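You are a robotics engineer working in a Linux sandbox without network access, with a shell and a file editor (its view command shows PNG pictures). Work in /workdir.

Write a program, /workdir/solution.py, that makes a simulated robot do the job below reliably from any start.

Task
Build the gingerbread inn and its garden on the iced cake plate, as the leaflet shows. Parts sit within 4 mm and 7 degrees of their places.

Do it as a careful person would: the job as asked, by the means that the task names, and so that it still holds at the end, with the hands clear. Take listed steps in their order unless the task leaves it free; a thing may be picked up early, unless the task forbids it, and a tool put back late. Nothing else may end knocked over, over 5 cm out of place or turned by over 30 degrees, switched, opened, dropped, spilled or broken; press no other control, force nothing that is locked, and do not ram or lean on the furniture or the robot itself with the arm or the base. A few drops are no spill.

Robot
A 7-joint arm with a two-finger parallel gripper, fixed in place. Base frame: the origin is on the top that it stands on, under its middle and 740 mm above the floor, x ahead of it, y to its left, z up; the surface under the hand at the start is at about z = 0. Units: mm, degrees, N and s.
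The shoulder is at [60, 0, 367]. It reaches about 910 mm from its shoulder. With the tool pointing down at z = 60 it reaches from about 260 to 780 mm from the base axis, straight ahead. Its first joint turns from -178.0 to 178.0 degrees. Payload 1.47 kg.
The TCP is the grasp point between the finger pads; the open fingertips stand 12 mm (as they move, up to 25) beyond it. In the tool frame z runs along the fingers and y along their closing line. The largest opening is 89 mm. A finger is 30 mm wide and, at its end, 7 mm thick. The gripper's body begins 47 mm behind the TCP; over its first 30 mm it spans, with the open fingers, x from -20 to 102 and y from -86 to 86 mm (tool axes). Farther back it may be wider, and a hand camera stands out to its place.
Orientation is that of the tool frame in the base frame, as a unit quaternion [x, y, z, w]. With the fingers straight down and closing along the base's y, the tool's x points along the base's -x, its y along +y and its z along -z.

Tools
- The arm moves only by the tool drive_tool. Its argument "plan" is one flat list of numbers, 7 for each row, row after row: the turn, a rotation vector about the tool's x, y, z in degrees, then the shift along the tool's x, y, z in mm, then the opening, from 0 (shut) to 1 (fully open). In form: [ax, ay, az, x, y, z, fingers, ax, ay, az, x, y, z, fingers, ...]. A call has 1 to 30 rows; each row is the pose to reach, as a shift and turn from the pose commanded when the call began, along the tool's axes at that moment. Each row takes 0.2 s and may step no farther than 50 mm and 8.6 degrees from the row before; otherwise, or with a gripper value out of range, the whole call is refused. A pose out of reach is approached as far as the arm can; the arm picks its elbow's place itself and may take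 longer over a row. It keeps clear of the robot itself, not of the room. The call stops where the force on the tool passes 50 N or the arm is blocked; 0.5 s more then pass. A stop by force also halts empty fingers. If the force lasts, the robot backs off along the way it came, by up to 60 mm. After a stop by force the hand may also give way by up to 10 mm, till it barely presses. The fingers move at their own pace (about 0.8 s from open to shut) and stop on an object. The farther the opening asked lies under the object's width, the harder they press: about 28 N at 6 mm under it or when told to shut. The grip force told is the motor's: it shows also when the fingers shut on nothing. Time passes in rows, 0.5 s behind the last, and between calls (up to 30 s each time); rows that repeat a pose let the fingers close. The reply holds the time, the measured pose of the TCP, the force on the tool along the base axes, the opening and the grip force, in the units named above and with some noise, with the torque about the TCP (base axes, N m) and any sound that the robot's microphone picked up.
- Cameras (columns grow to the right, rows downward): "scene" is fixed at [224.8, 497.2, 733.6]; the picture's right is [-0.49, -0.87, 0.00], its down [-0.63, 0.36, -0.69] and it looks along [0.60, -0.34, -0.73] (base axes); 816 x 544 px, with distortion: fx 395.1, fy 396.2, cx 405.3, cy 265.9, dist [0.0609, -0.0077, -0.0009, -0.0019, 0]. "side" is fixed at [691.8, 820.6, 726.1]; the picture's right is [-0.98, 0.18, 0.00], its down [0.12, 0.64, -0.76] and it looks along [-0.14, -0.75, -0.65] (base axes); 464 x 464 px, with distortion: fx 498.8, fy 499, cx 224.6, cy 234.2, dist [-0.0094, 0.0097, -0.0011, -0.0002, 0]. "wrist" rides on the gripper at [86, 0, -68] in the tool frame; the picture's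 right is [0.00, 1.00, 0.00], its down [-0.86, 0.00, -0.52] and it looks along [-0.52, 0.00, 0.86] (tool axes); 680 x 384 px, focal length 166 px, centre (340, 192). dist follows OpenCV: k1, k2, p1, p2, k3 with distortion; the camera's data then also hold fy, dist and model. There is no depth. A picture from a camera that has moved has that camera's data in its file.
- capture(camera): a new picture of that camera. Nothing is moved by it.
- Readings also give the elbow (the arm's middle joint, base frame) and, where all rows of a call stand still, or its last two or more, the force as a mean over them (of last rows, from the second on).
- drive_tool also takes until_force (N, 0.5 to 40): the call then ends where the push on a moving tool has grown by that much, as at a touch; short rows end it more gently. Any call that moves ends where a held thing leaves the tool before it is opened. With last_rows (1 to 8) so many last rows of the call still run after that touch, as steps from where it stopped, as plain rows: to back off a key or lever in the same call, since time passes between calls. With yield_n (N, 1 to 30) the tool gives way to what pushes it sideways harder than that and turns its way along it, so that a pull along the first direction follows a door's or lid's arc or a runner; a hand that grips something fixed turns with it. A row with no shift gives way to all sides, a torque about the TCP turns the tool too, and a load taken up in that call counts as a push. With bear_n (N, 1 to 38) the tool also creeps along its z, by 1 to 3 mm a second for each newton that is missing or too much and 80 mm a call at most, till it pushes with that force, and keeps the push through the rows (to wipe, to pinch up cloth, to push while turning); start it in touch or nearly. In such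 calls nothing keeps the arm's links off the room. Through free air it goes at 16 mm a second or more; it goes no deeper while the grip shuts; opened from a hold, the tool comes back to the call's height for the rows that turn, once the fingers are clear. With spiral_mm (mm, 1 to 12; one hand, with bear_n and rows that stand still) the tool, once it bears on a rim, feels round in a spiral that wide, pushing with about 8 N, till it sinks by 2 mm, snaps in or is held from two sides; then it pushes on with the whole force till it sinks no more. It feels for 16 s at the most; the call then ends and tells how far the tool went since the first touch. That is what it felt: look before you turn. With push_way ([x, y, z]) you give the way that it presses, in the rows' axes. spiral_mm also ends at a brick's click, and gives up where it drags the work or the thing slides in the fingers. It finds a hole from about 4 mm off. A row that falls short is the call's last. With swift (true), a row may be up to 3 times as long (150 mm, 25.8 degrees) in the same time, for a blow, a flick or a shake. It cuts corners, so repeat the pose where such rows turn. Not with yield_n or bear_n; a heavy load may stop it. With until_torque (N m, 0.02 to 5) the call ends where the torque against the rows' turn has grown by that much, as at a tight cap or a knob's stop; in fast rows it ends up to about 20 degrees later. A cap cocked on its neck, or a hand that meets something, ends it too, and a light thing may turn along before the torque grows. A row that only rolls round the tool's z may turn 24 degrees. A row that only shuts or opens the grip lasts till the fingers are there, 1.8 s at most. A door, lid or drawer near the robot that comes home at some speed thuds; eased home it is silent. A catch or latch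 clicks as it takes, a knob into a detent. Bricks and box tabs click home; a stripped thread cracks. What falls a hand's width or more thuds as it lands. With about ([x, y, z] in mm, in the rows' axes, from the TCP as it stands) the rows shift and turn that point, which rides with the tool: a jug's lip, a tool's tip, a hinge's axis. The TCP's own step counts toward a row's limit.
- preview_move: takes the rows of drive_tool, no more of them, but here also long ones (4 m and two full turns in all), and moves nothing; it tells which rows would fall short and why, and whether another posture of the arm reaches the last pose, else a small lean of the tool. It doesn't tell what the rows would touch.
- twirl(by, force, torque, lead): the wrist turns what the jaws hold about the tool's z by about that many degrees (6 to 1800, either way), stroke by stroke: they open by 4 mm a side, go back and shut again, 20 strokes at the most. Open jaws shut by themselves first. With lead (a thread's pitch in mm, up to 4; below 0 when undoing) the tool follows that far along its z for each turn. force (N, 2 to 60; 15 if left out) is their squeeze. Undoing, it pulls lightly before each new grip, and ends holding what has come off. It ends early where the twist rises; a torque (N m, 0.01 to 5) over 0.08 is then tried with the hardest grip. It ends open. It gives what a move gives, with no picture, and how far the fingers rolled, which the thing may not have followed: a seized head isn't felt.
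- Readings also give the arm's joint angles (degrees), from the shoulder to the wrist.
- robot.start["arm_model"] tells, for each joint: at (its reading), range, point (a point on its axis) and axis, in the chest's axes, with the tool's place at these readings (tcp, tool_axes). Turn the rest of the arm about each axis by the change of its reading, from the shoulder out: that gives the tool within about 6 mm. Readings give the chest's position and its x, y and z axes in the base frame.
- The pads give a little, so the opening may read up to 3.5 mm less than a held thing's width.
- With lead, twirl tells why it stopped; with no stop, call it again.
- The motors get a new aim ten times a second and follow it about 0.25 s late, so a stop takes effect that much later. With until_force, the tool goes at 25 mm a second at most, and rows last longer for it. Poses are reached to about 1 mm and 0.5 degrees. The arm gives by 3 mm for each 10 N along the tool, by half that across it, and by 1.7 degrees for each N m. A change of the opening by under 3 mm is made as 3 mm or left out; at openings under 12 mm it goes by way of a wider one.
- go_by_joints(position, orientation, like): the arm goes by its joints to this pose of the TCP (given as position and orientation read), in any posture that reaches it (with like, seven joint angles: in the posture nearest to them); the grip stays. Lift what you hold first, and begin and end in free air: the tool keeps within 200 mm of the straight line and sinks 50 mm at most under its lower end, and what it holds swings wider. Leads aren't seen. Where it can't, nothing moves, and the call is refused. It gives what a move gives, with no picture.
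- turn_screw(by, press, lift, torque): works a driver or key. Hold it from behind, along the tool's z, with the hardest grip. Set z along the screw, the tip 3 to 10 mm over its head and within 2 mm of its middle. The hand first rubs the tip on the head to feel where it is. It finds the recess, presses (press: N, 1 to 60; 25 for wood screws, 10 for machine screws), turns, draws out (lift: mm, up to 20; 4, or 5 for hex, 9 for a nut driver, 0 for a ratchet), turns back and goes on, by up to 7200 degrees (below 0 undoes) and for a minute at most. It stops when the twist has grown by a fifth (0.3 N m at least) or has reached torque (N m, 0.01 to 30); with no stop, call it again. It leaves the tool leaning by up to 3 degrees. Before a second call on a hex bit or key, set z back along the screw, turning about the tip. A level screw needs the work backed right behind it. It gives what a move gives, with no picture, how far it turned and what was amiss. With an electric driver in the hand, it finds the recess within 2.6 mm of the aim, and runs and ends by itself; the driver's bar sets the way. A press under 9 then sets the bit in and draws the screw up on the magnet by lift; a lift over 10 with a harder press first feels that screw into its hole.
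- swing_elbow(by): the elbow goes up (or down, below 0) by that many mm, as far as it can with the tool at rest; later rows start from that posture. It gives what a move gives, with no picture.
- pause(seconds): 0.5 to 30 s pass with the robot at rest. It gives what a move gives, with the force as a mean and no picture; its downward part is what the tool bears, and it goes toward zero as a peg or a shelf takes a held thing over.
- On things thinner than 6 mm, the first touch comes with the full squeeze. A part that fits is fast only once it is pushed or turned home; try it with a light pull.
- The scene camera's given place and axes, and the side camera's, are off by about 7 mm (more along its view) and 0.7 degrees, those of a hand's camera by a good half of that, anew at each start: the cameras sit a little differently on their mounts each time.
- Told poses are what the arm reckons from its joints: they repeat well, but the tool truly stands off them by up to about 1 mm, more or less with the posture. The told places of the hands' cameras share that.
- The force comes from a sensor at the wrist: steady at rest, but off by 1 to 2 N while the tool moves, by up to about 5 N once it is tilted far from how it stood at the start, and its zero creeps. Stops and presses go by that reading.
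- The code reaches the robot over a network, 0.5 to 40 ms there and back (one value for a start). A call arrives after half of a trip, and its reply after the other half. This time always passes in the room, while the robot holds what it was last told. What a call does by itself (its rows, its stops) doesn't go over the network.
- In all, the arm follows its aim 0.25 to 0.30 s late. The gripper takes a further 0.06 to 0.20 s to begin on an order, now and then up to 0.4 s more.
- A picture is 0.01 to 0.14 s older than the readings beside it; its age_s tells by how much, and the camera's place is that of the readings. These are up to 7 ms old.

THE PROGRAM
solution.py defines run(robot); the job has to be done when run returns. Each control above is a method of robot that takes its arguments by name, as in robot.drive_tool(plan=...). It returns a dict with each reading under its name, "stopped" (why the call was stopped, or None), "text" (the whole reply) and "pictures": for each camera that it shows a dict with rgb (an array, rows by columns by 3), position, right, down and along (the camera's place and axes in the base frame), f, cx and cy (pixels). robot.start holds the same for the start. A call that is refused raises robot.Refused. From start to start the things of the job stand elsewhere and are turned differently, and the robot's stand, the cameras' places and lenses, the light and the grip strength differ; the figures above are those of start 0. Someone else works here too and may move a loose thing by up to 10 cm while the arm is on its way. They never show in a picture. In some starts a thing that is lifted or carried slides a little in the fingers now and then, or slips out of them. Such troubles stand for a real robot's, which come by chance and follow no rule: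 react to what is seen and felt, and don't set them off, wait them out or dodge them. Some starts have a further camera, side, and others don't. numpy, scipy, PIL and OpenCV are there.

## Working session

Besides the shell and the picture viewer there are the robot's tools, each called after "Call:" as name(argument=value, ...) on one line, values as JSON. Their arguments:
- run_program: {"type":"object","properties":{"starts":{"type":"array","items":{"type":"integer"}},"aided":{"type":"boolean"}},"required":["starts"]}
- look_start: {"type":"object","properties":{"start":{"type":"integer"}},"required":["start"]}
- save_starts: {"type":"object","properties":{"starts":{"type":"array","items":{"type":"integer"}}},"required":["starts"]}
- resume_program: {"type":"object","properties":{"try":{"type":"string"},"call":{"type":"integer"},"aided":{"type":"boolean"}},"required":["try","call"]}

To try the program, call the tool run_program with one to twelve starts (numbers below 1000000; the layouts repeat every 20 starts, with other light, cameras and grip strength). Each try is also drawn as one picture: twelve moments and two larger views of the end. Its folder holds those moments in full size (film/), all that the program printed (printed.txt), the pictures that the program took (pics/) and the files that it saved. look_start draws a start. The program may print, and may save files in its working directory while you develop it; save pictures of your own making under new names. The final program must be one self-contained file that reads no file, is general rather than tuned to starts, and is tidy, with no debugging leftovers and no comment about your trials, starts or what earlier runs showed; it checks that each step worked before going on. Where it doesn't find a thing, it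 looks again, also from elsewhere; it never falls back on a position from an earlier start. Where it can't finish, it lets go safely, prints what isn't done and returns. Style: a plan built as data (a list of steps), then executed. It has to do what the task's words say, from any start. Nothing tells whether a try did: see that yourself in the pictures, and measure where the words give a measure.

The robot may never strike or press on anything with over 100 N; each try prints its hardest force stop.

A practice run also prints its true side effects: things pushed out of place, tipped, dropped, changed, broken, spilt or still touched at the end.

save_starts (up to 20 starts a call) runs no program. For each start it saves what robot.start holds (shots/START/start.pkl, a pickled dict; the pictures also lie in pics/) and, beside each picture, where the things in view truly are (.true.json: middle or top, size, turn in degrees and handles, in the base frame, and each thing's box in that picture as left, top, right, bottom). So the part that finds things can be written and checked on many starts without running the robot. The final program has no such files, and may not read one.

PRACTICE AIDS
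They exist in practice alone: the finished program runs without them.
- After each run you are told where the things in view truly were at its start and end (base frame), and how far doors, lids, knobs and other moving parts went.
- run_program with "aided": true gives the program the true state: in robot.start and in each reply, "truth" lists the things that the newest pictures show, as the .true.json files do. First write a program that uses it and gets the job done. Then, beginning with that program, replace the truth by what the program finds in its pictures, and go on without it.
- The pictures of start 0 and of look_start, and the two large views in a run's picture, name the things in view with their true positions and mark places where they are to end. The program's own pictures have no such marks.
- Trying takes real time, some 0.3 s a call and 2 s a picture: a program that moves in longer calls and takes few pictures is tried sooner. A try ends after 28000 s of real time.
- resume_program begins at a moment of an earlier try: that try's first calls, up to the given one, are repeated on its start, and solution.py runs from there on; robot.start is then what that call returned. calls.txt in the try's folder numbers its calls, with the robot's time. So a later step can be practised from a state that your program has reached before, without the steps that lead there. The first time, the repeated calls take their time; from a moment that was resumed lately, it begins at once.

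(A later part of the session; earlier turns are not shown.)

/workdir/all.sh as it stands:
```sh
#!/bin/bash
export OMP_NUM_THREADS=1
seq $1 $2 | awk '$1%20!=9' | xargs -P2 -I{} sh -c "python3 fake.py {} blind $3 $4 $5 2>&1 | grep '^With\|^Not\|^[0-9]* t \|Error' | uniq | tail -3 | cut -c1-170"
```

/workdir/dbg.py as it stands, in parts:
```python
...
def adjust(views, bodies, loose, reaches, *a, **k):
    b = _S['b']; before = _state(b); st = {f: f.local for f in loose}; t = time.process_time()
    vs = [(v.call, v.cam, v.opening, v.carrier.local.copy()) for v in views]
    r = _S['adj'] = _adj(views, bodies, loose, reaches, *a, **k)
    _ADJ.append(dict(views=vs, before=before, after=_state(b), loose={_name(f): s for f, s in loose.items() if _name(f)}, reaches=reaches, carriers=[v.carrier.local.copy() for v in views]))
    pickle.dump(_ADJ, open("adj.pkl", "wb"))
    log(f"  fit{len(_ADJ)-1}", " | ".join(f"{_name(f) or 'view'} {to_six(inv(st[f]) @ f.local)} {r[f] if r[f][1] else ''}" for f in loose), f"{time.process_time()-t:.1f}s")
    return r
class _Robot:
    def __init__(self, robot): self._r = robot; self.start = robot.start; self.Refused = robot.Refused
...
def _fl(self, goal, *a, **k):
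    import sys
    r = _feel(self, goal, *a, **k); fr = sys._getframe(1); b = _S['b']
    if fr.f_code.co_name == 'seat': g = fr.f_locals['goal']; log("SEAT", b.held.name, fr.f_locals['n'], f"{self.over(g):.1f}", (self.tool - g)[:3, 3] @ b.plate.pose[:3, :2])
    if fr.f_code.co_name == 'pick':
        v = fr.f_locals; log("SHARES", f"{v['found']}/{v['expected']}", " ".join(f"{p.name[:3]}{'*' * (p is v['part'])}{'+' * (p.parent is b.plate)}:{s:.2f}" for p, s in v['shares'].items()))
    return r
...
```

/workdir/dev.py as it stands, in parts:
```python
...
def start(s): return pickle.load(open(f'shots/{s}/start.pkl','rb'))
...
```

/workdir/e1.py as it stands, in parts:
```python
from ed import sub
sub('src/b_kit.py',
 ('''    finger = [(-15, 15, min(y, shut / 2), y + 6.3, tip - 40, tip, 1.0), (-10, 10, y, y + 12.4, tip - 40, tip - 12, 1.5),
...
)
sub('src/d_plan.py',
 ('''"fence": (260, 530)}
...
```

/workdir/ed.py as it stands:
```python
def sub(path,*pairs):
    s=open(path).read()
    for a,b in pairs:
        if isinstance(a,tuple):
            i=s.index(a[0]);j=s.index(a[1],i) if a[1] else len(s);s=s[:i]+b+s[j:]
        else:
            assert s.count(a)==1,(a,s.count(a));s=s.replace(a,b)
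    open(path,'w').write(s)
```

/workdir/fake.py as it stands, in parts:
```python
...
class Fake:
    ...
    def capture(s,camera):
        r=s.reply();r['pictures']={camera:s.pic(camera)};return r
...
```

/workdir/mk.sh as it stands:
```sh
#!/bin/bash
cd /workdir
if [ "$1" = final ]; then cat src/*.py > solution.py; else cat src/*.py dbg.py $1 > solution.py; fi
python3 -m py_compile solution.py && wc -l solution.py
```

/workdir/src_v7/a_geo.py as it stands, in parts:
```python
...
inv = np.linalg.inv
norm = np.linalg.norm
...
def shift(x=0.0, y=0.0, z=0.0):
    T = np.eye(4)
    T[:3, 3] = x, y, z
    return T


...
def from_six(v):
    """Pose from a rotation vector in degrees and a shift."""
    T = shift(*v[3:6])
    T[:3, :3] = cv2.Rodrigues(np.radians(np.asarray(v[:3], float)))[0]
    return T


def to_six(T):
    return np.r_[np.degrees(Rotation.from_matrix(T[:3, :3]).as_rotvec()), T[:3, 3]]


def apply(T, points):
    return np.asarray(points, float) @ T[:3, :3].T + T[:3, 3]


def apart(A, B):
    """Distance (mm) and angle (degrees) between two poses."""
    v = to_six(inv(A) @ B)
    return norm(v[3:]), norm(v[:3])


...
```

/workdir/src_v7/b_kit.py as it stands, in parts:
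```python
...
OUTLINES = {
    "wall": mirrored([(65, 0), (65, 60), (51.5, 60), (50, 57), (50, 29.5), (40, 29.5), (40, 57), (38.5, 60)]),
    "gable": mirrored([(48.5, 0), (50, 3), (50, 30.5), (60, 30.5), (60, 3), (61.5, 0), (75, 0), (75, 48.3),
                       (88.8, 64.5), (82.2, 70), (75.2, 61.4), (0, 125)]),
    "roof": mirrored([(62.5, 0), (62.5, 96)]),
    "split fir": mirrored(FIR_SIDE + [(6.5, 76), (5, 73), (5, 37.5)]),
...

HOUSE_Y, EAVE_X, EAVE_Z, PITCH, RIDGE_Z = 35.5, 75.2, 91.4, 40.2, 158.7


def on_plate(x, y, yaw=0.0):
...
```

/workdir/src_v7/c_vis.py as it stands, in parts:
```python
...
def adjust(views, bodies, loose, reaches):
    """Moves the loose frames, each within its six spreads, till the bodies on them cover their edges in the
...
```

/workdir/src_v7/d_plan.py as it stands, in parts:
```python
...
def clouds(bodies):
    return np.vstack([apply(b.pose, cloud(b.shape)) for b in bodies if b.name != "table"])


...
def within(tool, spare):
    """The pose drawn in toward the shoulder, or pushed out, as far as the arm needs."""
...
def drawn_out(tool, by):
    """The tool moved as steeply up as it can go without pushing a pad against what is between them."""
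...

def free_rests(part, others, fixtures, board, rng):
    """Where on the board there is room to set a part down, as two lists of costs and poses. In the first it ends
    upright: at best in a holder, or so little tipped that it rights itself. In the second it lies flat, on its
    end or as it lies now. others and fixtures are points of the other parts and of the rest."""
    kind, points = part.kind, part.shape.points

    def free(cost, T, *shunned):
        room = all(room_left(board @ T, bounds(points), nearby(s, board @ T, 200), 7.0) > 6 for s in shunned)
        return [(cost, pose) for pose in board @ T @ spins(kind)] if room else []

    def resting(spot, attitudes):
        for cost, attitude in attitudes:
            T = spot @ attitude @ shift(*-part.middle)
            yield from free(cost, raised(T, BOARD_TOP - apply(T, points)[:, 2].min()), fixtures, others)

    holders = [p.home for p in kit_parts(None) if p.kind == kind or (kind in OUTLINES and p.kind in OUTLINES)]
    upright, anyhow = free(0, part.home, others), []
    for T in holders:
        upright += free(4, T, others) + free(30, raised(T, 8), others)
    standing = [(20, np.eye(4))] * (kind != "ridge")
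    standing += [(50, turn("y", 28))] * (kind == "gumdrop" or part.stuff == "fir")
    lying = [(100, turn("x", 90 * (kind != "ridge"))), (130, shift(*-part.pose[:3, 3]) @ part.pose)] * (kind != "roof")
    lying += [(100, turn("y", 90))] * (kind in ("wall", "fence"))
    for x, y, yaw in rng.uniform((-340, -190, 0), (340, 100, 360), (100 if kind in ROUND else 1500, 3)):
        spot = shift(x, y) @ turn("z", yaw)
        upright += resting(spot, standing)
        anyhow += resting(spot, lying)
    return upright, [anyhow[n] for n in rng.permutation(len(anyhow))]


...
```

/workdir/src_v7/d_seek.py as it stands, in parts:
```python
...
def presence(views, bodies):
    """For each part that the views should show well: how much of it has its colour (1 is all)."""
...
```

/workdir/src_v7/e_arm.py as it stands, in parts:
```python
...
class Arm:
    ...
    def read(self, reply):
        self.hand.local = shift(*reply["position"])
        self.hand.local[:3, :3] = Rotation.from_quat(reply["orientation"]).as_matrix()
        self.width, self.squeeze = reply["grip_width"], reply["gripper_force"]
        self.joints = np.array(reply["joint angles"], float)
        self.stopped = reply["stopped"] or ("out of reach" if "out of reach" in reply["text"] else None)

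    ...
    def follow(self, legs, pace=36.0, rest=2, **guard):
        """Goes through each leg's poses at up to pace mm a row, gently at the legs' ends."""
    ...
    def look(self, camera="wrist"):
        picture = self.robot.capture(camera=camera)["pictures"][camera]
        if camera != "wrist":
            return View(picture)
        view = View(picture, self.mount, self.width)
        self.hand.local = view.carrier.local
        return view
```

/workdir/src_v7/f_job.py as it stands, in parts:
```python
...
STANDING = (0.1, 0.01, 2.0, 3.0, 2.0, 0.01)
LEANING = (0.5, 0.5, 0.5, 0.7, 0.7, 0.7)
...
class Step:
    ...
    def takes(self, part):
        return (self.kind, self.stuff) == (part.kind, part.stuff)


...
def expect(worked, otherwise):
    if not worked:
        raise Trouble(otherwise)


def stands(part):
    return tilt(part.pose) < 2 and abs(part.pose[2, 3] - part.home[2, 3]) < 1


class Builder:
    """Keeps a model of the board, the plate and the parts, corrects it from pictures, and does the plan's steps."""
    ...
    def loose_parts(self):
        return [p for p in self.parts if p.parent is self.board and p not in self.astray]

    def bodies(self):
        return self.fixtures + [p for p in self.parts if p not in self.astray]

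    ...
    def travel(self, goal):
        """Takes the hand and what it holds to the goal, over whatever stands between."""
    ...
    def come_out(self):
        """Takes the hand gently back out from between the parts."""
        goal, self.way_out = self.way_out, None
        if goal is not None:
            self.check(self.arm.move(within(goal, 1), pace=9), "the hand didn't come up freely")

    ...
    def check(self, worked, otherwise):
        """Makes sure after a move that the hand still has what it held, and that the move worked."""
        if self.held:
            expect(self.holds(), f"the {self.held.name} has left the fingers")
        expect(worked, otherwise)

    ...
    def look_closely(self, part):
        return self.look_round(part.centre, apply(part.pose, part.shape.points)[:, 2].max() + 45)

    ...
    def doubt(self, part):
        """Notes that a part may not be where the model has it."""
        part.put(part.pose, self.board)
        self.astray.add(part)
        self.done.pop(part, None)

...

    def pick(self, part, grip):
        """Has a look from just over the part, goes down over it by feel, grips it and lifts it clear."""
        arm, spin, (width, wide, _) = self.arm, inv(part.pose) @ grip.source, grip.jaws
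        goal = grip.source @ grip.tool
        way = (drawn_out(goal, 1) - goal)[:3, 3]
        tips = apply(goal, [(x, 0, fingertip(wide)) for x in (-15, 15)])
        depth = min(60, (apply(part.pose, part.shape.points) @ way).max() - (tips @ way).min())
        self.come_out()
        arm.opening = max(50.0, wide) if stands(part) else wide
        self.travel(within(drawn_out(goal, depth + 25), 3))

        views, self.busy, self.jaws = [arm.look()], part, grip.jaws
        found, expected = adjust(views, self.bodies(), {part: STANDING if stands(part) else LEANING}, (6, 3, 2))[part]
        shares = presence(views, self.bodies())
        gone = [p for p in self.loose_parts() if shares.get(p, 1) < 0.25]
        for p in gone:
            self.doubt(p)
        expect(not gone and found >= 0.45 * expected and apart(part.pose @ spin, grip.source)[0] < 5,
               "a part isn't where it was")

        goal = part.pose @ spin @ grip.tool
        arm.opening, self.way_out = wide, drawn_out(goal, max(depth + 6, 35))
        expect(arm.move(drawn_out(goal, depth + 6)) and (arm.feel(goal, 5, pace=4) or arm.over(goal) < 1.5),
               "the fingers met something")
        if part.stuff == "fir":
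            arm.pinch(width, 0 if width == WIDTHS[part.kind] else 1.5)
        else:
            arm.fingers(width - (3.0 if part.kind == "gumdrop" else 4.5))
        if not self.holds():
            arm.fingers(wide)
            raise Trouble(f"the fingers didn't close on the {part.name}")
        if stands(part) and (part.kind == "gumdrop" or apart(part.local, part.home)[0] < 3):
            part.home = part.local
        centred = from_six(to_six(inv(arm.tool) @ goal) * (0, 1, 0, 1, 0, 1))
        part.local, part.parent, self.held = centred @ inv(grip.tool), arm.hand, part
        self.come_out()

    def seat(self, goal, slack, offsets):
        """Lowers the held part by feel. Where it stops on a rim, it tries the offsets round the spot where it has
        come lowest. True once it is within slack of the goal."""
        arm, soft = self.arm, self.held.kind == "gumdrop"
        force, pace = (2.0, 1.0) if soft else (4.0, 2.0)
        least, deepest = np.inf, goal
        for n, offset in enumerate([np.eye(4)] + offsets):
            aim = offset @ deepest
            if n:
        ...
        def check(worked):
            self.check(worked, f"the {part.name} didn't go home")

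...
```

View /workdir/v/a.png

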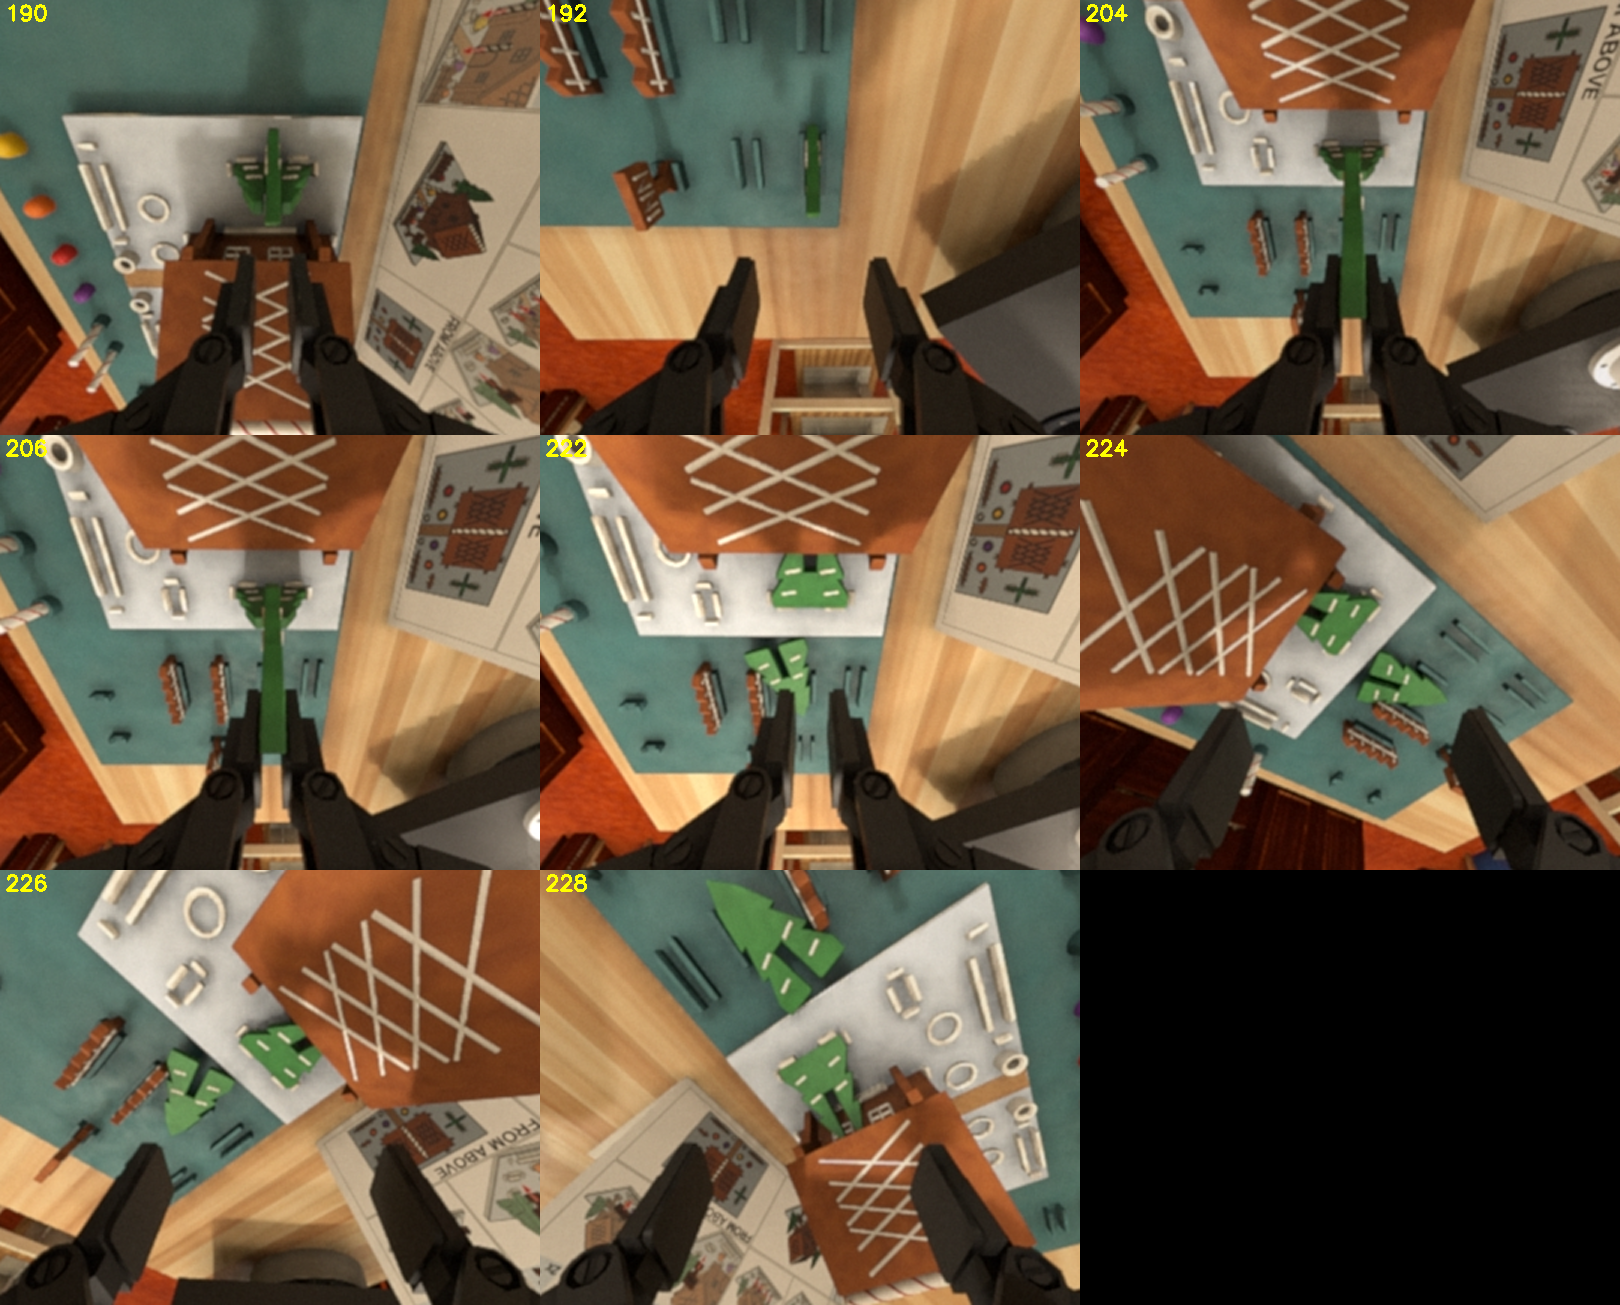

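```bash
cd /workdir && export OMP_NUM_THREADS=1 && cat > e2.py <<'E'
from ed import sub
sub('src/b_kit.py',
('''HOUSE_Y, EAVE_X, EAVE_Z, PITCH, RIDGE_Z = 35.5, 75.2, 91.4, 40.2, 158.7
''','''HOUSE_Y, EAVE_X, EAVE_Z, PITCH, RIDGE_Z = 35.5, 75.2, 91.4, 40.2, 158.7
OVERHANG = (93.0, 68.0)  # how far from the house's middle, along x and y, a thing is clear of the roof
'''))
sub('src/d_plan.py',
('''def free_rests(part,''','''def from_under_eaves(points, plate):
    """The shortest level shift that takes the points out from under the roof."""
    points = apply(inv(plate), points) - (0, HOUSE_Y, 0)
    under = points[(abs(points) < OVERHANG + (EAVE_Z,)).all(1)]
    return min((side * plate[:3, k] * (OVERHANG[k] - side * under[:, k]).max(initial=0)
                for k in (0, 1) for side in (1, -1)), key=norm)


def free_rests(part,'''))
sub('src/f_job.py',
('''    def pick(self, part, grip):
        """Has a look from just over the part, goes down over it by feel, grips it and lifts it clear."""
        arm, spin, (width, wide, _) = self.arm, inv(part.pose) @ grip.source, grip.jaws
        goal = grip.source @ grip.tool
''','''    def sight(self, part):
        """Corrects the part's pose from just over it, and makes sure that its neighbours are there. A flat part that
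        stands is then seen edge on, which tells little of where it is along its length."""
        views, was = [self.arm.look()], part.local
        found, expected = adjust(views, self.bodies(), {part: STANDING if stands(part) else LEANING}, (6, 3, 2))[part]
        shares = presence(views, self.bodies())
        gone = [p for p in self.loose_parts() if shares.get(p, 1) < 0.25]
        for p in gone:
            self.doubt(p)
        expect(not gone and found >= 0.45 * expected and apart(was, part.local)[0] < 5, "a part isn't where it was")
        if part.kind in OUTLINES and stands(part):
            part.local = was @ from_six(to_six(inv(was) @ part.local) * (1, 1, 1, 0.35, 1, 1))

    def pick(self, part, grip):
        """Has a look at the part, goes down over it by feel, grips it and lifts it clear. A pointed fir that is held
        off its middle can topple the split one, so it is first looked at from the sides too."""
        arm, spin, (width, wide, _) = self.arm, inv(part.pose) @ grip.source, grip.jaws
        if part.kind == "pointed fir" and stands(part):
            adjust(self.look_closely(part), self.bodies(), {part: STANDING}, (6, 3, 2))
        goal = part.pose @ spin @ grip.tool
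'''),
('''        self.travel(within(drawn_out(goal, depth + 25), 3))

        views, self.busy, self.jaws = [arm.look()], part, grip.jaws
        found, expected = adjust(views, self.bodies(), {part: STANDING if stands(part) else LEANING}, (6, 3, 2))[part]
        shares = presence(views, self.bodies())
        gone = [p for p in self.loose_parts() if shares.get(p, 1) < 0.25]
        for p in gone:
            self.doubt(p)
        expect(not gone and found >= 0.45 * expected and apart(part.pose @ spin, grip.source)[0] < 5,
               "a part isn't where it was")
''','''        self.travel(within(drawn_out(goal, depth + 25), 3))
        self.busy, self.jaws = part, grip.jaws
        self.sight(part)
'''),
('''        part.local, part.parent, self.held = centred @ inv(grip.tool), arm.hand, part
        self.come_out()
''','''        part.local, part.parent, self.held = centred @ inv(grip.tool), arm.hand, part
        self.lift_clear()

    def lift_clear(self):
        """Lifts the part that has just been gripped. From under the eaves it is first drawn out sideways."""
        aside = from_under_eaves(clouds([self.held]), self.plate.pose)
        if 0 < norm(aside) < 45 and any(p.kind == "roof" for p in self.done):
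            low, self.way_out = drawn_out(self.arm.aim, 10), shift(*aside) @ self.way_out
            self.check(self.arm.follow([[low], [shift(*aside) @ low]], pace=3), "the hand didn't come out freely")
        self.come_out()
'''))
E
python3 e2.py && ./mk.sh && timeout 570 ./all.sh 0 7
```

```text
1997 solution.py
KeyError: "local variable ''found'' is not defined"
1 t 48 left 20 margin [ 88  88 150  41  98 112  17] J6 18 elbow 597 step 9 {} [2]
KeyError: "local variable ''found'' is not defined"
0 t 55 left 20 margin [115  36 125  41  95 107  17] J6 37 elbow 359 step 12 {} [6, 6]
KeyError: "local variable ''found'' is not defined"
2 t 38 left 20 margin [ 93  87 140  48 149 115  57] J6 24 elbow 592 step 8 {} []
KeyError: "local variable ''found'' is not defined"
3 t 38 left 20 margin [ 87  83 146  49 155 116  58] J6 27 elbow 578 step 8 {} []
KeyError: "local variable ''found'' is not defined"
4 t 37 left 20 margin [ 98  88 154  45 154 115  63] J6 20 elbow 598 step 8 {} []
KeyError: "local variable ''found'' is not defined"
5 t 47 left 20 margin [125  35 125  41  95 106  16] J6 34 elbow 354 step 11 {} [2]
KeyError: "local variable ''found'' is not defined"
6 t 51 left 20 margin [143  88 148  41  98 112  18] J6 21 elbow 597 step 9 {} [2]
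KeyError: "local variable ''found'' is not defined"
7 t 40 left 20 margin [141  87 143  48 151 116  57] J6 24 elbow 592 step 8 {} []
```

```bash
cd /workdir && export OMP_NUM_THREADS=1 && python3 - <<'E'
from ed import sub
s=open('dbg.py').read()
i=s.index("    if fr.f_code.co_name == 'pick':");j=s.index("    return r\nArm.feel")
open('dbg.py','w').write(s[:i]+s[j:])
E
./mk.sh && timeout 570 ./all.sh 0 7
```

```text
1995 solution.py
1 t 592 left 0 margin [ 77  40 120   4  46  75  17] J6 6 elbow 383 step 16 {} [2, 17, 2]
0 t 624 left 0 margin [104  36 125  15  61  80  17] J6 12 elbow 359 step 14 {} [6, 6, 10]
2 t 603 left 0 margin [ 93  40 129   2  65  75  57] J6 14 elbow 386 step 15 {} [4, 11, 2, 3, 5]
3 t 612 left 0 margin [ 81  43 131   8  81  94  58] J6 17 elbow 401 step 13 {} [2, 4, 2, 7, 2]
4 t 611 left 0 margin [ 18  41  82   2 126  68  63] J6 -26 elbow 384 step 17 {} [5, 14, 13, 5, 2, 2, 4]
5 t 619 left 0 margin [74 35 85 18 95 53 16] J6 -41 elbow 354 step 15 {} [2, 13, 8, 3, 2, 3]
6 t 606 left 0 margin [112  41 134   1  58  80  18] J6 14 elbow 388 step 16 {} [2, 6, 13, 2, 4]
7 t 589 left 0 margin [134  42 137   2  69  84  57] J6 0 elbow 391 step 13 {} [4, 8, 5, 6]
```

```bash
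cd /workdir && export OMP_NUM_THREADS=1 && cat fake.py | head -70; head -12 load.py
```

```text
"""Offline stand-in: python3 fake.py START [event ...]; events: slide:N, slip:N, topple:N, move:N (N = pick number)"""
import sys,os,collections
from dev import start,plateT,np,cv2,Rot
import kin
sys.path.insert(0,'/workdir');N=int(sys.argv[1]);s0=start(N%20);P=plateT(N%20)
BLIND='blind' in sys.argv;sys.argv=[a for a in sys.argv if a!='blind']
if N>=20:
    g=np.random.default_rng(N);D=np.eye(4);D[:3,:3]=Rot.from_euler('z',g.uniform(-8,8),degrees=True).as_matrix();D[:2,3]=g.uniform(-15,15,2);P=P@D
os.makedirs('/tmp/fk'+sys.argv[1],exist_ok=True)
import load as L
os.chdir('/tmp/fk'+sys.argv[1])
import solution as S
EV={int(e.split(':')[1]):e.split(':')[0] for e in sys.argv[2:]}
class Fake:
    class Refused(Exception):pass
    def __init__(s):
        s.W=L.Frame(P);s.fix=L.board_solids(s.W)+L.plate_solids(s.W);s.parts=L.kit_parts(s.W)
        s.hand=L.Frame(L.shift(*s0['position']));s.hand.local[:3,:3]=Rot.from_quat(s0['orientation']).as_matrix();s.open=88.9;s.held=None;s.q=kin.ik(s0['joint angles'],s.hand.local);s.Q=[];s.cnt=collections.Counter();s.n=0;s.t=0;s.ev=None
        s.start=s.reply();s.start['arm_model']=s0['arm_model'];s.start['chest position']=s0['chest position'];s.start['chest axes']=s0['chest axes'];s.start['pictures']={c:s.pic(c) for c in('wrist','scene')}
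    def reply(s,stop=None,text=''):
        T=s.hand.local
        return {'t':s.t,'position':T[:3,3].tolist(),'orientation':Rot.from_matrix(T[:3,:3]).as_quat().tolist(),'grip_width':s.hw-1 if s.held else s.open,'gripper_force':4. if s.held else 0.,'contact_force':[0,0,0],'moment':[0,0,0],'joint angles':s.q.tolist(),'stopped':stop,'text':text,'pictures':{}}
    def pic(s,cam):
        p=dict(s0['pictures'][cam])
        if cam=='wrist':
            T=s.hand.local@L.MOUNT;p.update(position=T[:3,3],right=T[:3,0],down=T[:3,1],along=T[:3,2])
        if BLIND: return p
        v=L.View(p,L.Frame(L.MOUNT) if cam=='wrist' else None,s.open);B=s.fix+s.parts+v.hand;lab=v.draw(B)[0]
        st=np.array([L.STUFFS.index(b.stuff) for b in B]+[L.STUFFS.index('wood')])[lab];y,x=np.indices(st.shape);st[(st==L.STUFFS.index('mint'))&((x+y)%12<3)]=L.STUFFS.index('stripe')
        c=L.PALETTE;g=((c[:,2]+1.4)*10-c[:,0]-c[:,1])/3;rgb=np.exp(np.c_[g+c[:,0],g,g+c[:,1]])-8
        p['rgb']=cv2.GaussianBlur(np.clip(rgb[st],0,255),(0,0),.7).astype(np.uint8);return p
    def capture(s,camera):
        r=s.reply();r['pictures']={camera:s.pic(camera)};return r
    def seats(s,p): return [p.home]+[T for _,k,st,pl in L.LEAFLET if (k,st)==(p.kind,p.stuff) for T in pl]
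    def drive_tool(s,plan,until_force=None,**k):
        A=s.hand.local;rows=np.reshape(plan,(-1,7));last=np.eye(4);s.t+=.2*len(rows)+.5
        assert 1<=len(rows)<=30
        for r in rows:
            D=L.from_six(r[:6]);mm,dg=L.apart(last,D);last=D
            if mm>50 or dg>8.6 or not 0<=r[6]<=1: raise AssertionError(f'refused {mm} {dg} {r[6]}')
            was=s.hand.local;s.hand.local=A@D;s.open=r[6]*88.9;p=s.held
            s.q=kin.ik(kin.ik(s.q,L.blend(was,s.hand.local,.5)),s.hand.local,30);s.Q.append(np.r_[s.q,kin.fk(s.q,True)[2][3,2],s.t])
            mm,dg=L.apart(kin.fk(s.q),s.hand.local)
            if mm>2 or dg>1: s.hand.local=kin.fk(s.q);s.cnt['REACH']+=1;return s.reply(text='out of reach')
            if p:
                mid=lambda T:L.apply(T,p.middle);near=min(s.seats(p),key=lambda T:L.norm(mid(P@T)-mid(p.pose)))
                if s.open>s.hw+1:
                    s.held=None;p.put(p.pose,s.W)
                    if L.norm(mid(P@near)-mid(p.pose))<15: p.local=near
                elif s.ev and p.pose[2,3]>s.z0+20:
                    e,s.ev=s.ev,None;print('EVENT',e,p.name)
                    if e=='slide': p.put(L.raised(p.pose,-7),s.hand)
                    elif e=='move':
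                        q=s.parts[-2];q.local=L.shift(-25,25,0)@q.local
                    else:
                        s.held=None;p.parent=s.W;p.local=p.home@(L.shift(6,0,0)@L.turn('x',9) if e=='slip' and p.kind in L.OUTLINES else np.eye(4) if e=='slip' else L.shift(0,-26,L.WIDTHS[p.kind]/2-(15.5 if p.kind=='ridge' else 0))@L.turn('z',170 if p.kind in L.ROUND else 0)@L.turn('x',90))
                        if e=='gone': p.local=L.shift(0,0,-700)
                        return s.reply('held thing left')
                elif until_force and L.norm((mid(P@near)-mid(p.pose))[:2])<10 and (mid(P@near)-mid(p.pose))[2]>1:
                    s.hand.local=L.raised(s.hand.local,(mid(P@near)-mid(p.pose))[2]);return s.reply('force')
            else:
                for p in s.parts:
                    q=L.apply(L.inv(s.hand.local)@p.pose,L.cloud(p.shape));q=q[(abs(q[:,0])<15)&(q[:,2]>-15)&(q[:,2]<L.fingertip(s.open))&(abs(q[:,1])<s.open/2+8)]
                    if len(q) and np.ptp(q[:,1])>s.open+.3:
                        s.held=p;s.hw=np.ptp(q[:,1]) if np.ptp(q[:,1])>25 else L.WIDTHS[p.kind];p.put(p.pose,s.hand);s.n+=1;s.ev=EV.get(s.n);s.z0=p.pose[2,3];break
        return s.reply()
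    def swing_elbow(s,by):
        s.t+=1;s.cnt['swing']+=1;z=lambda q:kin.fk(q,True)[2][3,2]
        for _ in range(30):
            n=np.linalg.svd(kin.fk(s.q,True)[1])[2][-1];c=max((kin.ik(s.q+k*n,s.hand.local) for k in(-4,4)),key=z)
from dev import *
import glob as _g
for _f in sorted(_g.glob('src/*.py')): exec(compile(open(_f).read(),_f,'exec'))

View.project=lambda self,points: self.pixels(apply(inv(self.pose), points))
```

```bash
cd /workdir && export OMP_NUM_THREADS=1 && cat src_v7/*.py dbg.py > solution.py && timeout 570 ./all.sh 0 7; ./mk.sh; tail -12 fake.py | cut -c1-400
```

```text
1 t 563 left 0 margin [ 81  40 120   4  46  75  17] J6 7 elbow 383 step 16 {} [2, 17, 2]
0 t 588 left 0 margin [115  36 125  15  61  80  17] J6 12 elbow 359 step 14 {} [6, 6, 10]
2 t 571 left 0 margin [ 93  40 136   2  65  75  57] J6 16 elbow 386 step 15 {} [4, 11, 2, 3, 2]
3 t 574 left 0 margin [ 69  43 116   8  81  94  16] J6 17 elbow 401 step 13 {} [2]
4 t 573 left 0 margin [ 18  41  82   2 126  68  63] J6 -26 elbow 384 step 17 {} [5, 14, 13, 5, 2, 2, 2]
5 t 597 left 0 margin [74 35 85 18 95 53 16] J6 -41 elbow 354 step 15 {} [2, 13, 8, 3, 4, 3]
6 t 577 left 0 margin [112  41 134   1  58  80  18] J6 14 elbow 388 step 17 {} [2, 6, 13, 2, 4]
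7 t 561 left 0 margin [140  42 137   2  69  84  57] J6 0 elbow 391 step 13 {} [4, 8, 5, 6]
1995 solution.py
        if off>200 or W[:,2].min()<min(a[2],b[2])-50 or L.apart(kin.fk(q),G)[0]>2:
            s.cnt['REFUSED']+=1;S.log('refused',s.q,q,off,W[:,2].min()-min(a[2],b[2]));raise s.Refused('no way')
        s.t+=1+abs(q-s.q).max()/60;s.cnt['joints']+=1;s.q=q;s.hand.local=G;return s.reply()
F=Fake()
if BLIND:
    def vinit(v,picture,mount=None,opening=0):
        v.carrier=L.Frame(F.hand.local);v.size=(0,0)
    S.View.__init__=vinit;S.find_board=lambda v:(1,P);S.adjust=lambda v,b,loose,r:{f:(1000,1000) for f in loose};S.presence=lambda v,b:{}
    S.locate=lambda v,part,*a:F.parts[S._S['b'].parts.index(part)].pose
S.run(F)
Q=np.array(F.Q);Q=Q[Q[:,8]>10];m=np.minimum(Q[:,:7]-kin.RANGE[:,0],kin.RANGE[:,1]-Q[:,:7]).min(0)
print(N,'t',round(F.t),'left',sum(not any(p.local is T for T in F.seats(p)[1:]) for p in F.parts),'margin',m.astype(int),'J6',int(Q[:,5].min()),'elbow',int(Q[:,7].min()),'step',int(abs(np.diff(Q[:,:7],axis=0)).max(1)[np.diff(Q[:,8])==0].max()),dict(F.cnt),[int(l.split('DETOUR')[1].split()[0]) for l in open('log.txt') if 'DETOUR' in l])
```

```bash
cd /workdir && export OMP_NUM_THREADS=1 && python3 - <<'E'
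from dev import *
s=start(5)
open('inj85.py','w').write('''
_AM = %r
_CH = %r
_bi2 = Builder.__init__
def _bi3(self, robot, plan):
    robot.start = dict(robot.start)
    robot.start.setdefault("arm_model", _AM); robot.start.setdefault("chest position", _CH)
    robot.start["pictures"] = {c: robot.capture(camera=c)["pictures"][c] for c in ("wrist", "scene")}
    _bi2(self, robot, plan); self.arm.opening = self.arm.width
    for step in plan[:11]:
        p = next(p for p in self.parts if step.takes(p) and p not in self.done)
        p.local, p.parent = step.place, self.plate; self.done[p] = step
    self.doubt(p); self.reviewed = False
Builder.__init__ = _bi3
'''%(s['arm_model'],s['chest position']))
E
./mk.sh inj85.py
```

```text
2009 solution.py
```

Call:
resume_program(try="028_start85", call=221, aided=true)

```text
start 85: the program ran to its end; ended at 2129 s after 882 calls; force stops 0; side effects: none; picture: runs/031_start85/film.png
truly, at the start (base frame, mm): iced cake plate middle [579.0, 84.0, 29.0], turned 140.0 degrees; gingerbread side wall middle [867.0, -10.0, 44.0], turned 140.0 degrees; gingerbread gable middle [733.0, -169.0, 77.0], turned 140.0 degrees; gingerbread roof middle [800.0, -89.0, 62.0], turned 140.0 degrees; split fir biscuit middle [381.0, 198.0, 52.0], turned 140.0 degrees; pointed fir biscuit middle [347.0, 158.0, 60.0], turned 140.0 degrees; gingerbread fence middle [407.0, 244.0, 32.0], turned 140.0 degrees; gingerbread side wall middle [901.0, 30.0, 44.0], turned 140.0 degrees; gingerbread gable middle [766.0, -129.0, 77.0], turned 140.0 degrees; gingerbread roof middle [833.0, -50.0, 62.0], turned 140.0 degrees; split fir biscuit middle [305.0, 263.0, 52.0], turned 140.0 degrees; pointed fir biscuit middle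 [271.0, 223.0, 60.0], turned 140.0 degrees; gingerbread fence middle [441.0, 284.0, 32.0], turned 140.0 degrees; gingerbread sign middle [340.0, 319.0, 45.0], turned 140.0 degrees; short peppermint stick middle [624.0, 268.0, 44.0], turned 140.0 degrees; short peppermint stick middle [582.0, 304.0, 44.0], turned 140.0 degrees
truly, at the end (base frame, mm): iced cake plate middle [579.0, 83.0, 29.0], turned 140.0 degrees; gingerbread side wall middle [599.0, 21.0, 60.0], turned 50.0 degrees; gingerbread gable middle [586.0, 91.0, 93.0], turned 140.0 degrees; gingerbread roof middle [526.0, 84.0, 126.0], turned -130.0 degrees; split fir biscuit middle [644.0, -30.0, 68.0], turned -130.0 degrees; pointed fir biscuit middle [643.0, -30.0, 76.0], turned -41.0 degrees; gingerbread fence middle [569.0, 218.0, 48.0], turned 140.0 degrees; gingerbread side wall middle [515.0, 93.0, 60.0], turned 50.0 degrees; gingerbread gable middle [527.0, 22.0, 93.0], turned 140.0 degrees; gingerbread roof middle [587.0, 30.0, 126.0], turned -130.0 degrees; split fir biscuit middle [457.0, 128.0, 68.0], turned 50.0 degrees; pointed fir biscuit middle [457.0, 128.0, 76.0], turned 140.0 degrees; gingerbread fence middle [714.0, 94.0, 48.0], turned 139.0 degrees; gingerbread sign middle [507.0, 197.0, 61.0], turned -40.0 degrees; short peppermint stick middle [662.0, 139.0, 60.0], turned -175.0 degrees; short peppermint stick middle [620.0, 174.0, 60.0], turned -145.0 degrees
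With 9 of 20 parts in place: the split fir has left its place.
With 9 of 20 parts in place: no split fir stood where the fingers could take it.
With 13 of 20 parts in place: a part isn't where it was.
With 15 of 20 parts in place: a part isn't where it was.
```

```bash
cd /workdir && grep -v "drive\|fit[0-9]\|SITS\|DETOUR\|truth-model\|recognise" runs/031_start85/log.txt | cut -c1-210 | head -70
```

```text
[  2    0.0] doubt pointed fir#9
[  2    0.0] survey 
[ 14  459.9] search pointed fir#9
[ 26  491.8] FOUND pointed fir#9 [210.3  25.9  29.3] up [0.02, 1.0, -0.01]
[ 26  491.8] review
[ 38  523.4] doubt split fir#7
[ 38  523.4] !! TROUBLE in review the split fir has left its place
[ 38  523.4] search split fir#7
[ 50  552.9] FOUND split fir#7 [91.7 44.3 55.6] up [-0.01, 0.86, 0.51]
[ 50  552.9] review
[ 56  569.3] stand_up split fir#7
[ 56  569.3] pick split fir#7 c172 w60 tool[-49.3 -49.3 -79.9   0.   13.7  24.6] lean 4->4 to [  29.3  -68.1 -119.7  353.  -202.6   17.7]
[147  699.0] set_down c172 w60 tool[-49.3 -49.3 -79.9   0.   13.7  24.6] lean 4->4 to [  29.3  -68.1 -119.7  353.  -202.6   17.7]
[149  708.5] SEAT split fir 0 -0.3 [0.1 0.4]
[151  712.0] doubt split fir#7
[151  712.0] search split fir#7
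[163  742.5] FOUND split fir#7 [ 327.1 -196.3   20. ] up [-0.15, 0.97, 0.18]
[163  742.5] stand_up pointed fir#9
[163  742.5] pick pointed fir#9 c144 w60 tool[-59.8 -59.8 -74.8   0.   22.4  -0.7] lean 13->13 to [   7.   123.9  123.9  188.3 -220.1   18. ]
[238  846.4] set_down c144 w60 tool[-59.8 -59.8 -74.8   0.   22.4  -0.7] lean 13->13 to [   7.   123.9  123.9  188.3 -220.1   18. ]
[240  855.8] SEAT pointed fir 0 -0.4 [ 0.1 -0.1]
[242  859.5] doubt pointed fir#9
[242  859.5] search pointed fir#9
[254  891.3] FOUND pointed fir#9 [ 193.6 -173.7   17.2] up [0.01, 1.0, -0.0]
[254  891.3] stand_up split fir#7
[254  891.3] pick split fir#7 c41 w49 tool[-28.  -28.  -86.8   0.   16.1  42.7] lean 45->36 to [  0.   0. 180. 325.  42.  14.]
[276  927.0] set_down c41 w49 tool[-28.  -28.  -86.8   0.   16.1  42.7] lean 45->36 to [  0.   0. 180. 325.  42.  14.]
[278  936.7] SEAT split fir 0 10.4 [0.2 0.2]
[282  944.1] SEAT split fir 1 8.3 [2.2 0.2]
[284  946.9] SEAT split fir 2 7.9 [1.  1.5]
[286  949.8] SEAT split fir 3 7.4 [ 1.9 -2.4]
[288  952.5] SEAT split fir 4 6.6 [ 4.6 -0.5]
[290  955.6] SEAT split fir 5 3.4 [ 0.9 -1.7]
[292  958.9] SEAT split fir 6 0.9 [ 3.9 -4.9]
[294  962.6] doubt split fir#7
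[294  962.6] search split fir#7
[308 1005.0] FOUND split fir#7 [328.8  12.6  37.4] up [-0.01, 0.95, 0.31]
[308 1005.0] stand_up split fir#7
[308 1005.0] pick split fir#7 c46 w49 tool[-28.5  28.5  86.7   0.   19.6  40.7] lean 35->36 to [  -0.    0.    0. -280.  -62.   14.]
[334 1045.9] set_down c46 w49 tool[-28.5  28.5  86.7   0.   19.6  40.7] lean 35->36 to [  -0.    0.    0. -280.  -62.   14.]
[337 1058.0] SEAT split fir 0 9.8 [-0.1 -0.7]
[341 1065.4] SEAT split fir 1 7.4 [2.6 0.3]
[343 1068.2] SEAT split fir 2 7.2 [-1.8  2.2]
[345 1071.0] SEAT split fir 3 7.0 [-1.8 -1.1]
[347 1073.8] SEAT split fir 4 7.4 [0.1 4.1]
[349 1076.7] SEAT split fir 5 6.8 [-5.3  0.6]
[351 1079.5] SEAT split fir 6 6.7 [1.4 0.7]
[353 1082.4] SEAT split fir 7 6.5 [-3.3  4.7]
[355 1085.3] SEAT split fir 8 6.4 [-4.3  2.5]
[357 1088.2] SEAT split fir 9 6.4 [0.8 6.8]
[359 1091.2] SEAT split fir 10 5.7 [-6.2  7.8]
[361 1094.2] SEAT split fir 11 5.5 [-5.4  2.2]
[363 1097.0] SEAT split fir 12 5.2 [-5.5 10.6]
[365 1099.9] SEAT split fir 13 5.2 [-7.6  6.6]
[367 1103.4] doubt split fir#7
[367 1103.4] search split fir#7
[379 1134.3] FOUND split fir#7 [-287.3 -100.5   29.6] up [0.0, 1.0, 0.0]
[379 1134.3] stand_up split fir#7
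[379 1134.3] pick split fir#7 c189 w60 tool[-94.3 -94.3 -48.9   0.   22.9   2. ] lean 35->35 to [ 68.7 -69.8 -69.9 359.5 -99.9  18. ]
[458 1238.7] set_down c189 w60 tool[-94.3 -94.3 -48.9   0.   22.9   2. ] lean 35->35 to [ 68.7 -69.8 -69.9 359.5 -99.9  18. ]
[461 1255.8] SEAT split fir 0 -0.3 [-0.6 -0.1]
[463 1259.4] doubt split fir#7
[463 1259.4] search split fir#7
[476 1293.3] FOUND split fir#7 [319.5 -99.2  17.5] up [0.0, 1.0, 0.01]
[476 1293.3] doubt split fir#7
[476 1293.3] search split fir#7
[488 1325.3] FOUND split fir#7 [319.5 -99.1  17.4] up [0.0, 1.0, -0.0]
[488 1325.3] review
[494 1342.3] stand_up split fir#7
[494 1342.3] pick split fir#7 c72 w49 tool[-31.8 -31.8 -85.9   0.   24.2  36.6] lean 49->41 to [  -0.     0.   -93.1  336.2 -145.1   14. ]
```

View /workdir/runs/031_start85/film.png

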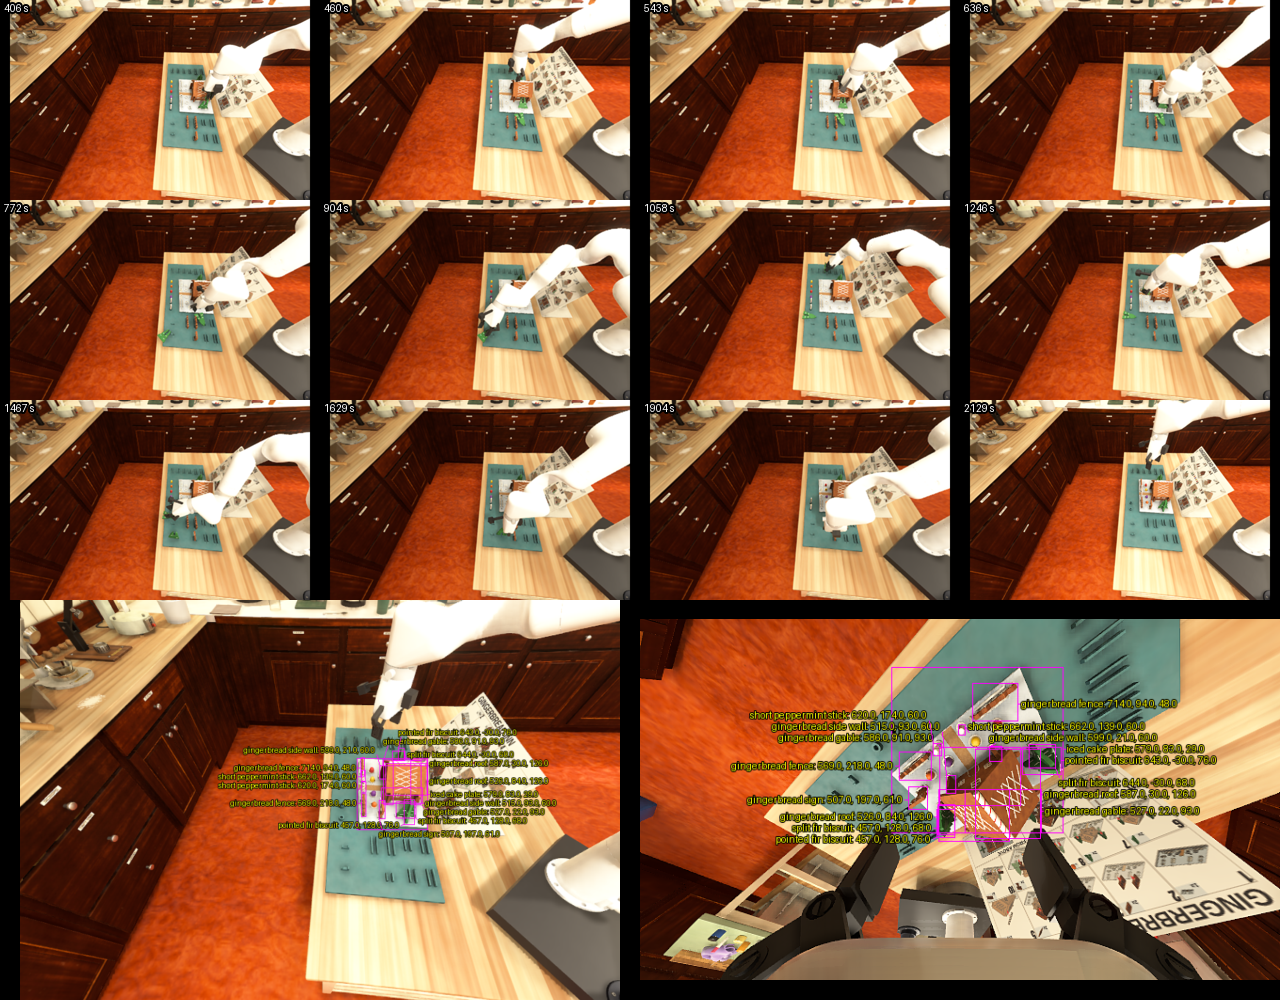

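```bash
cd /workdir && ./mk.sh
```

```text
1995 solution.py
```

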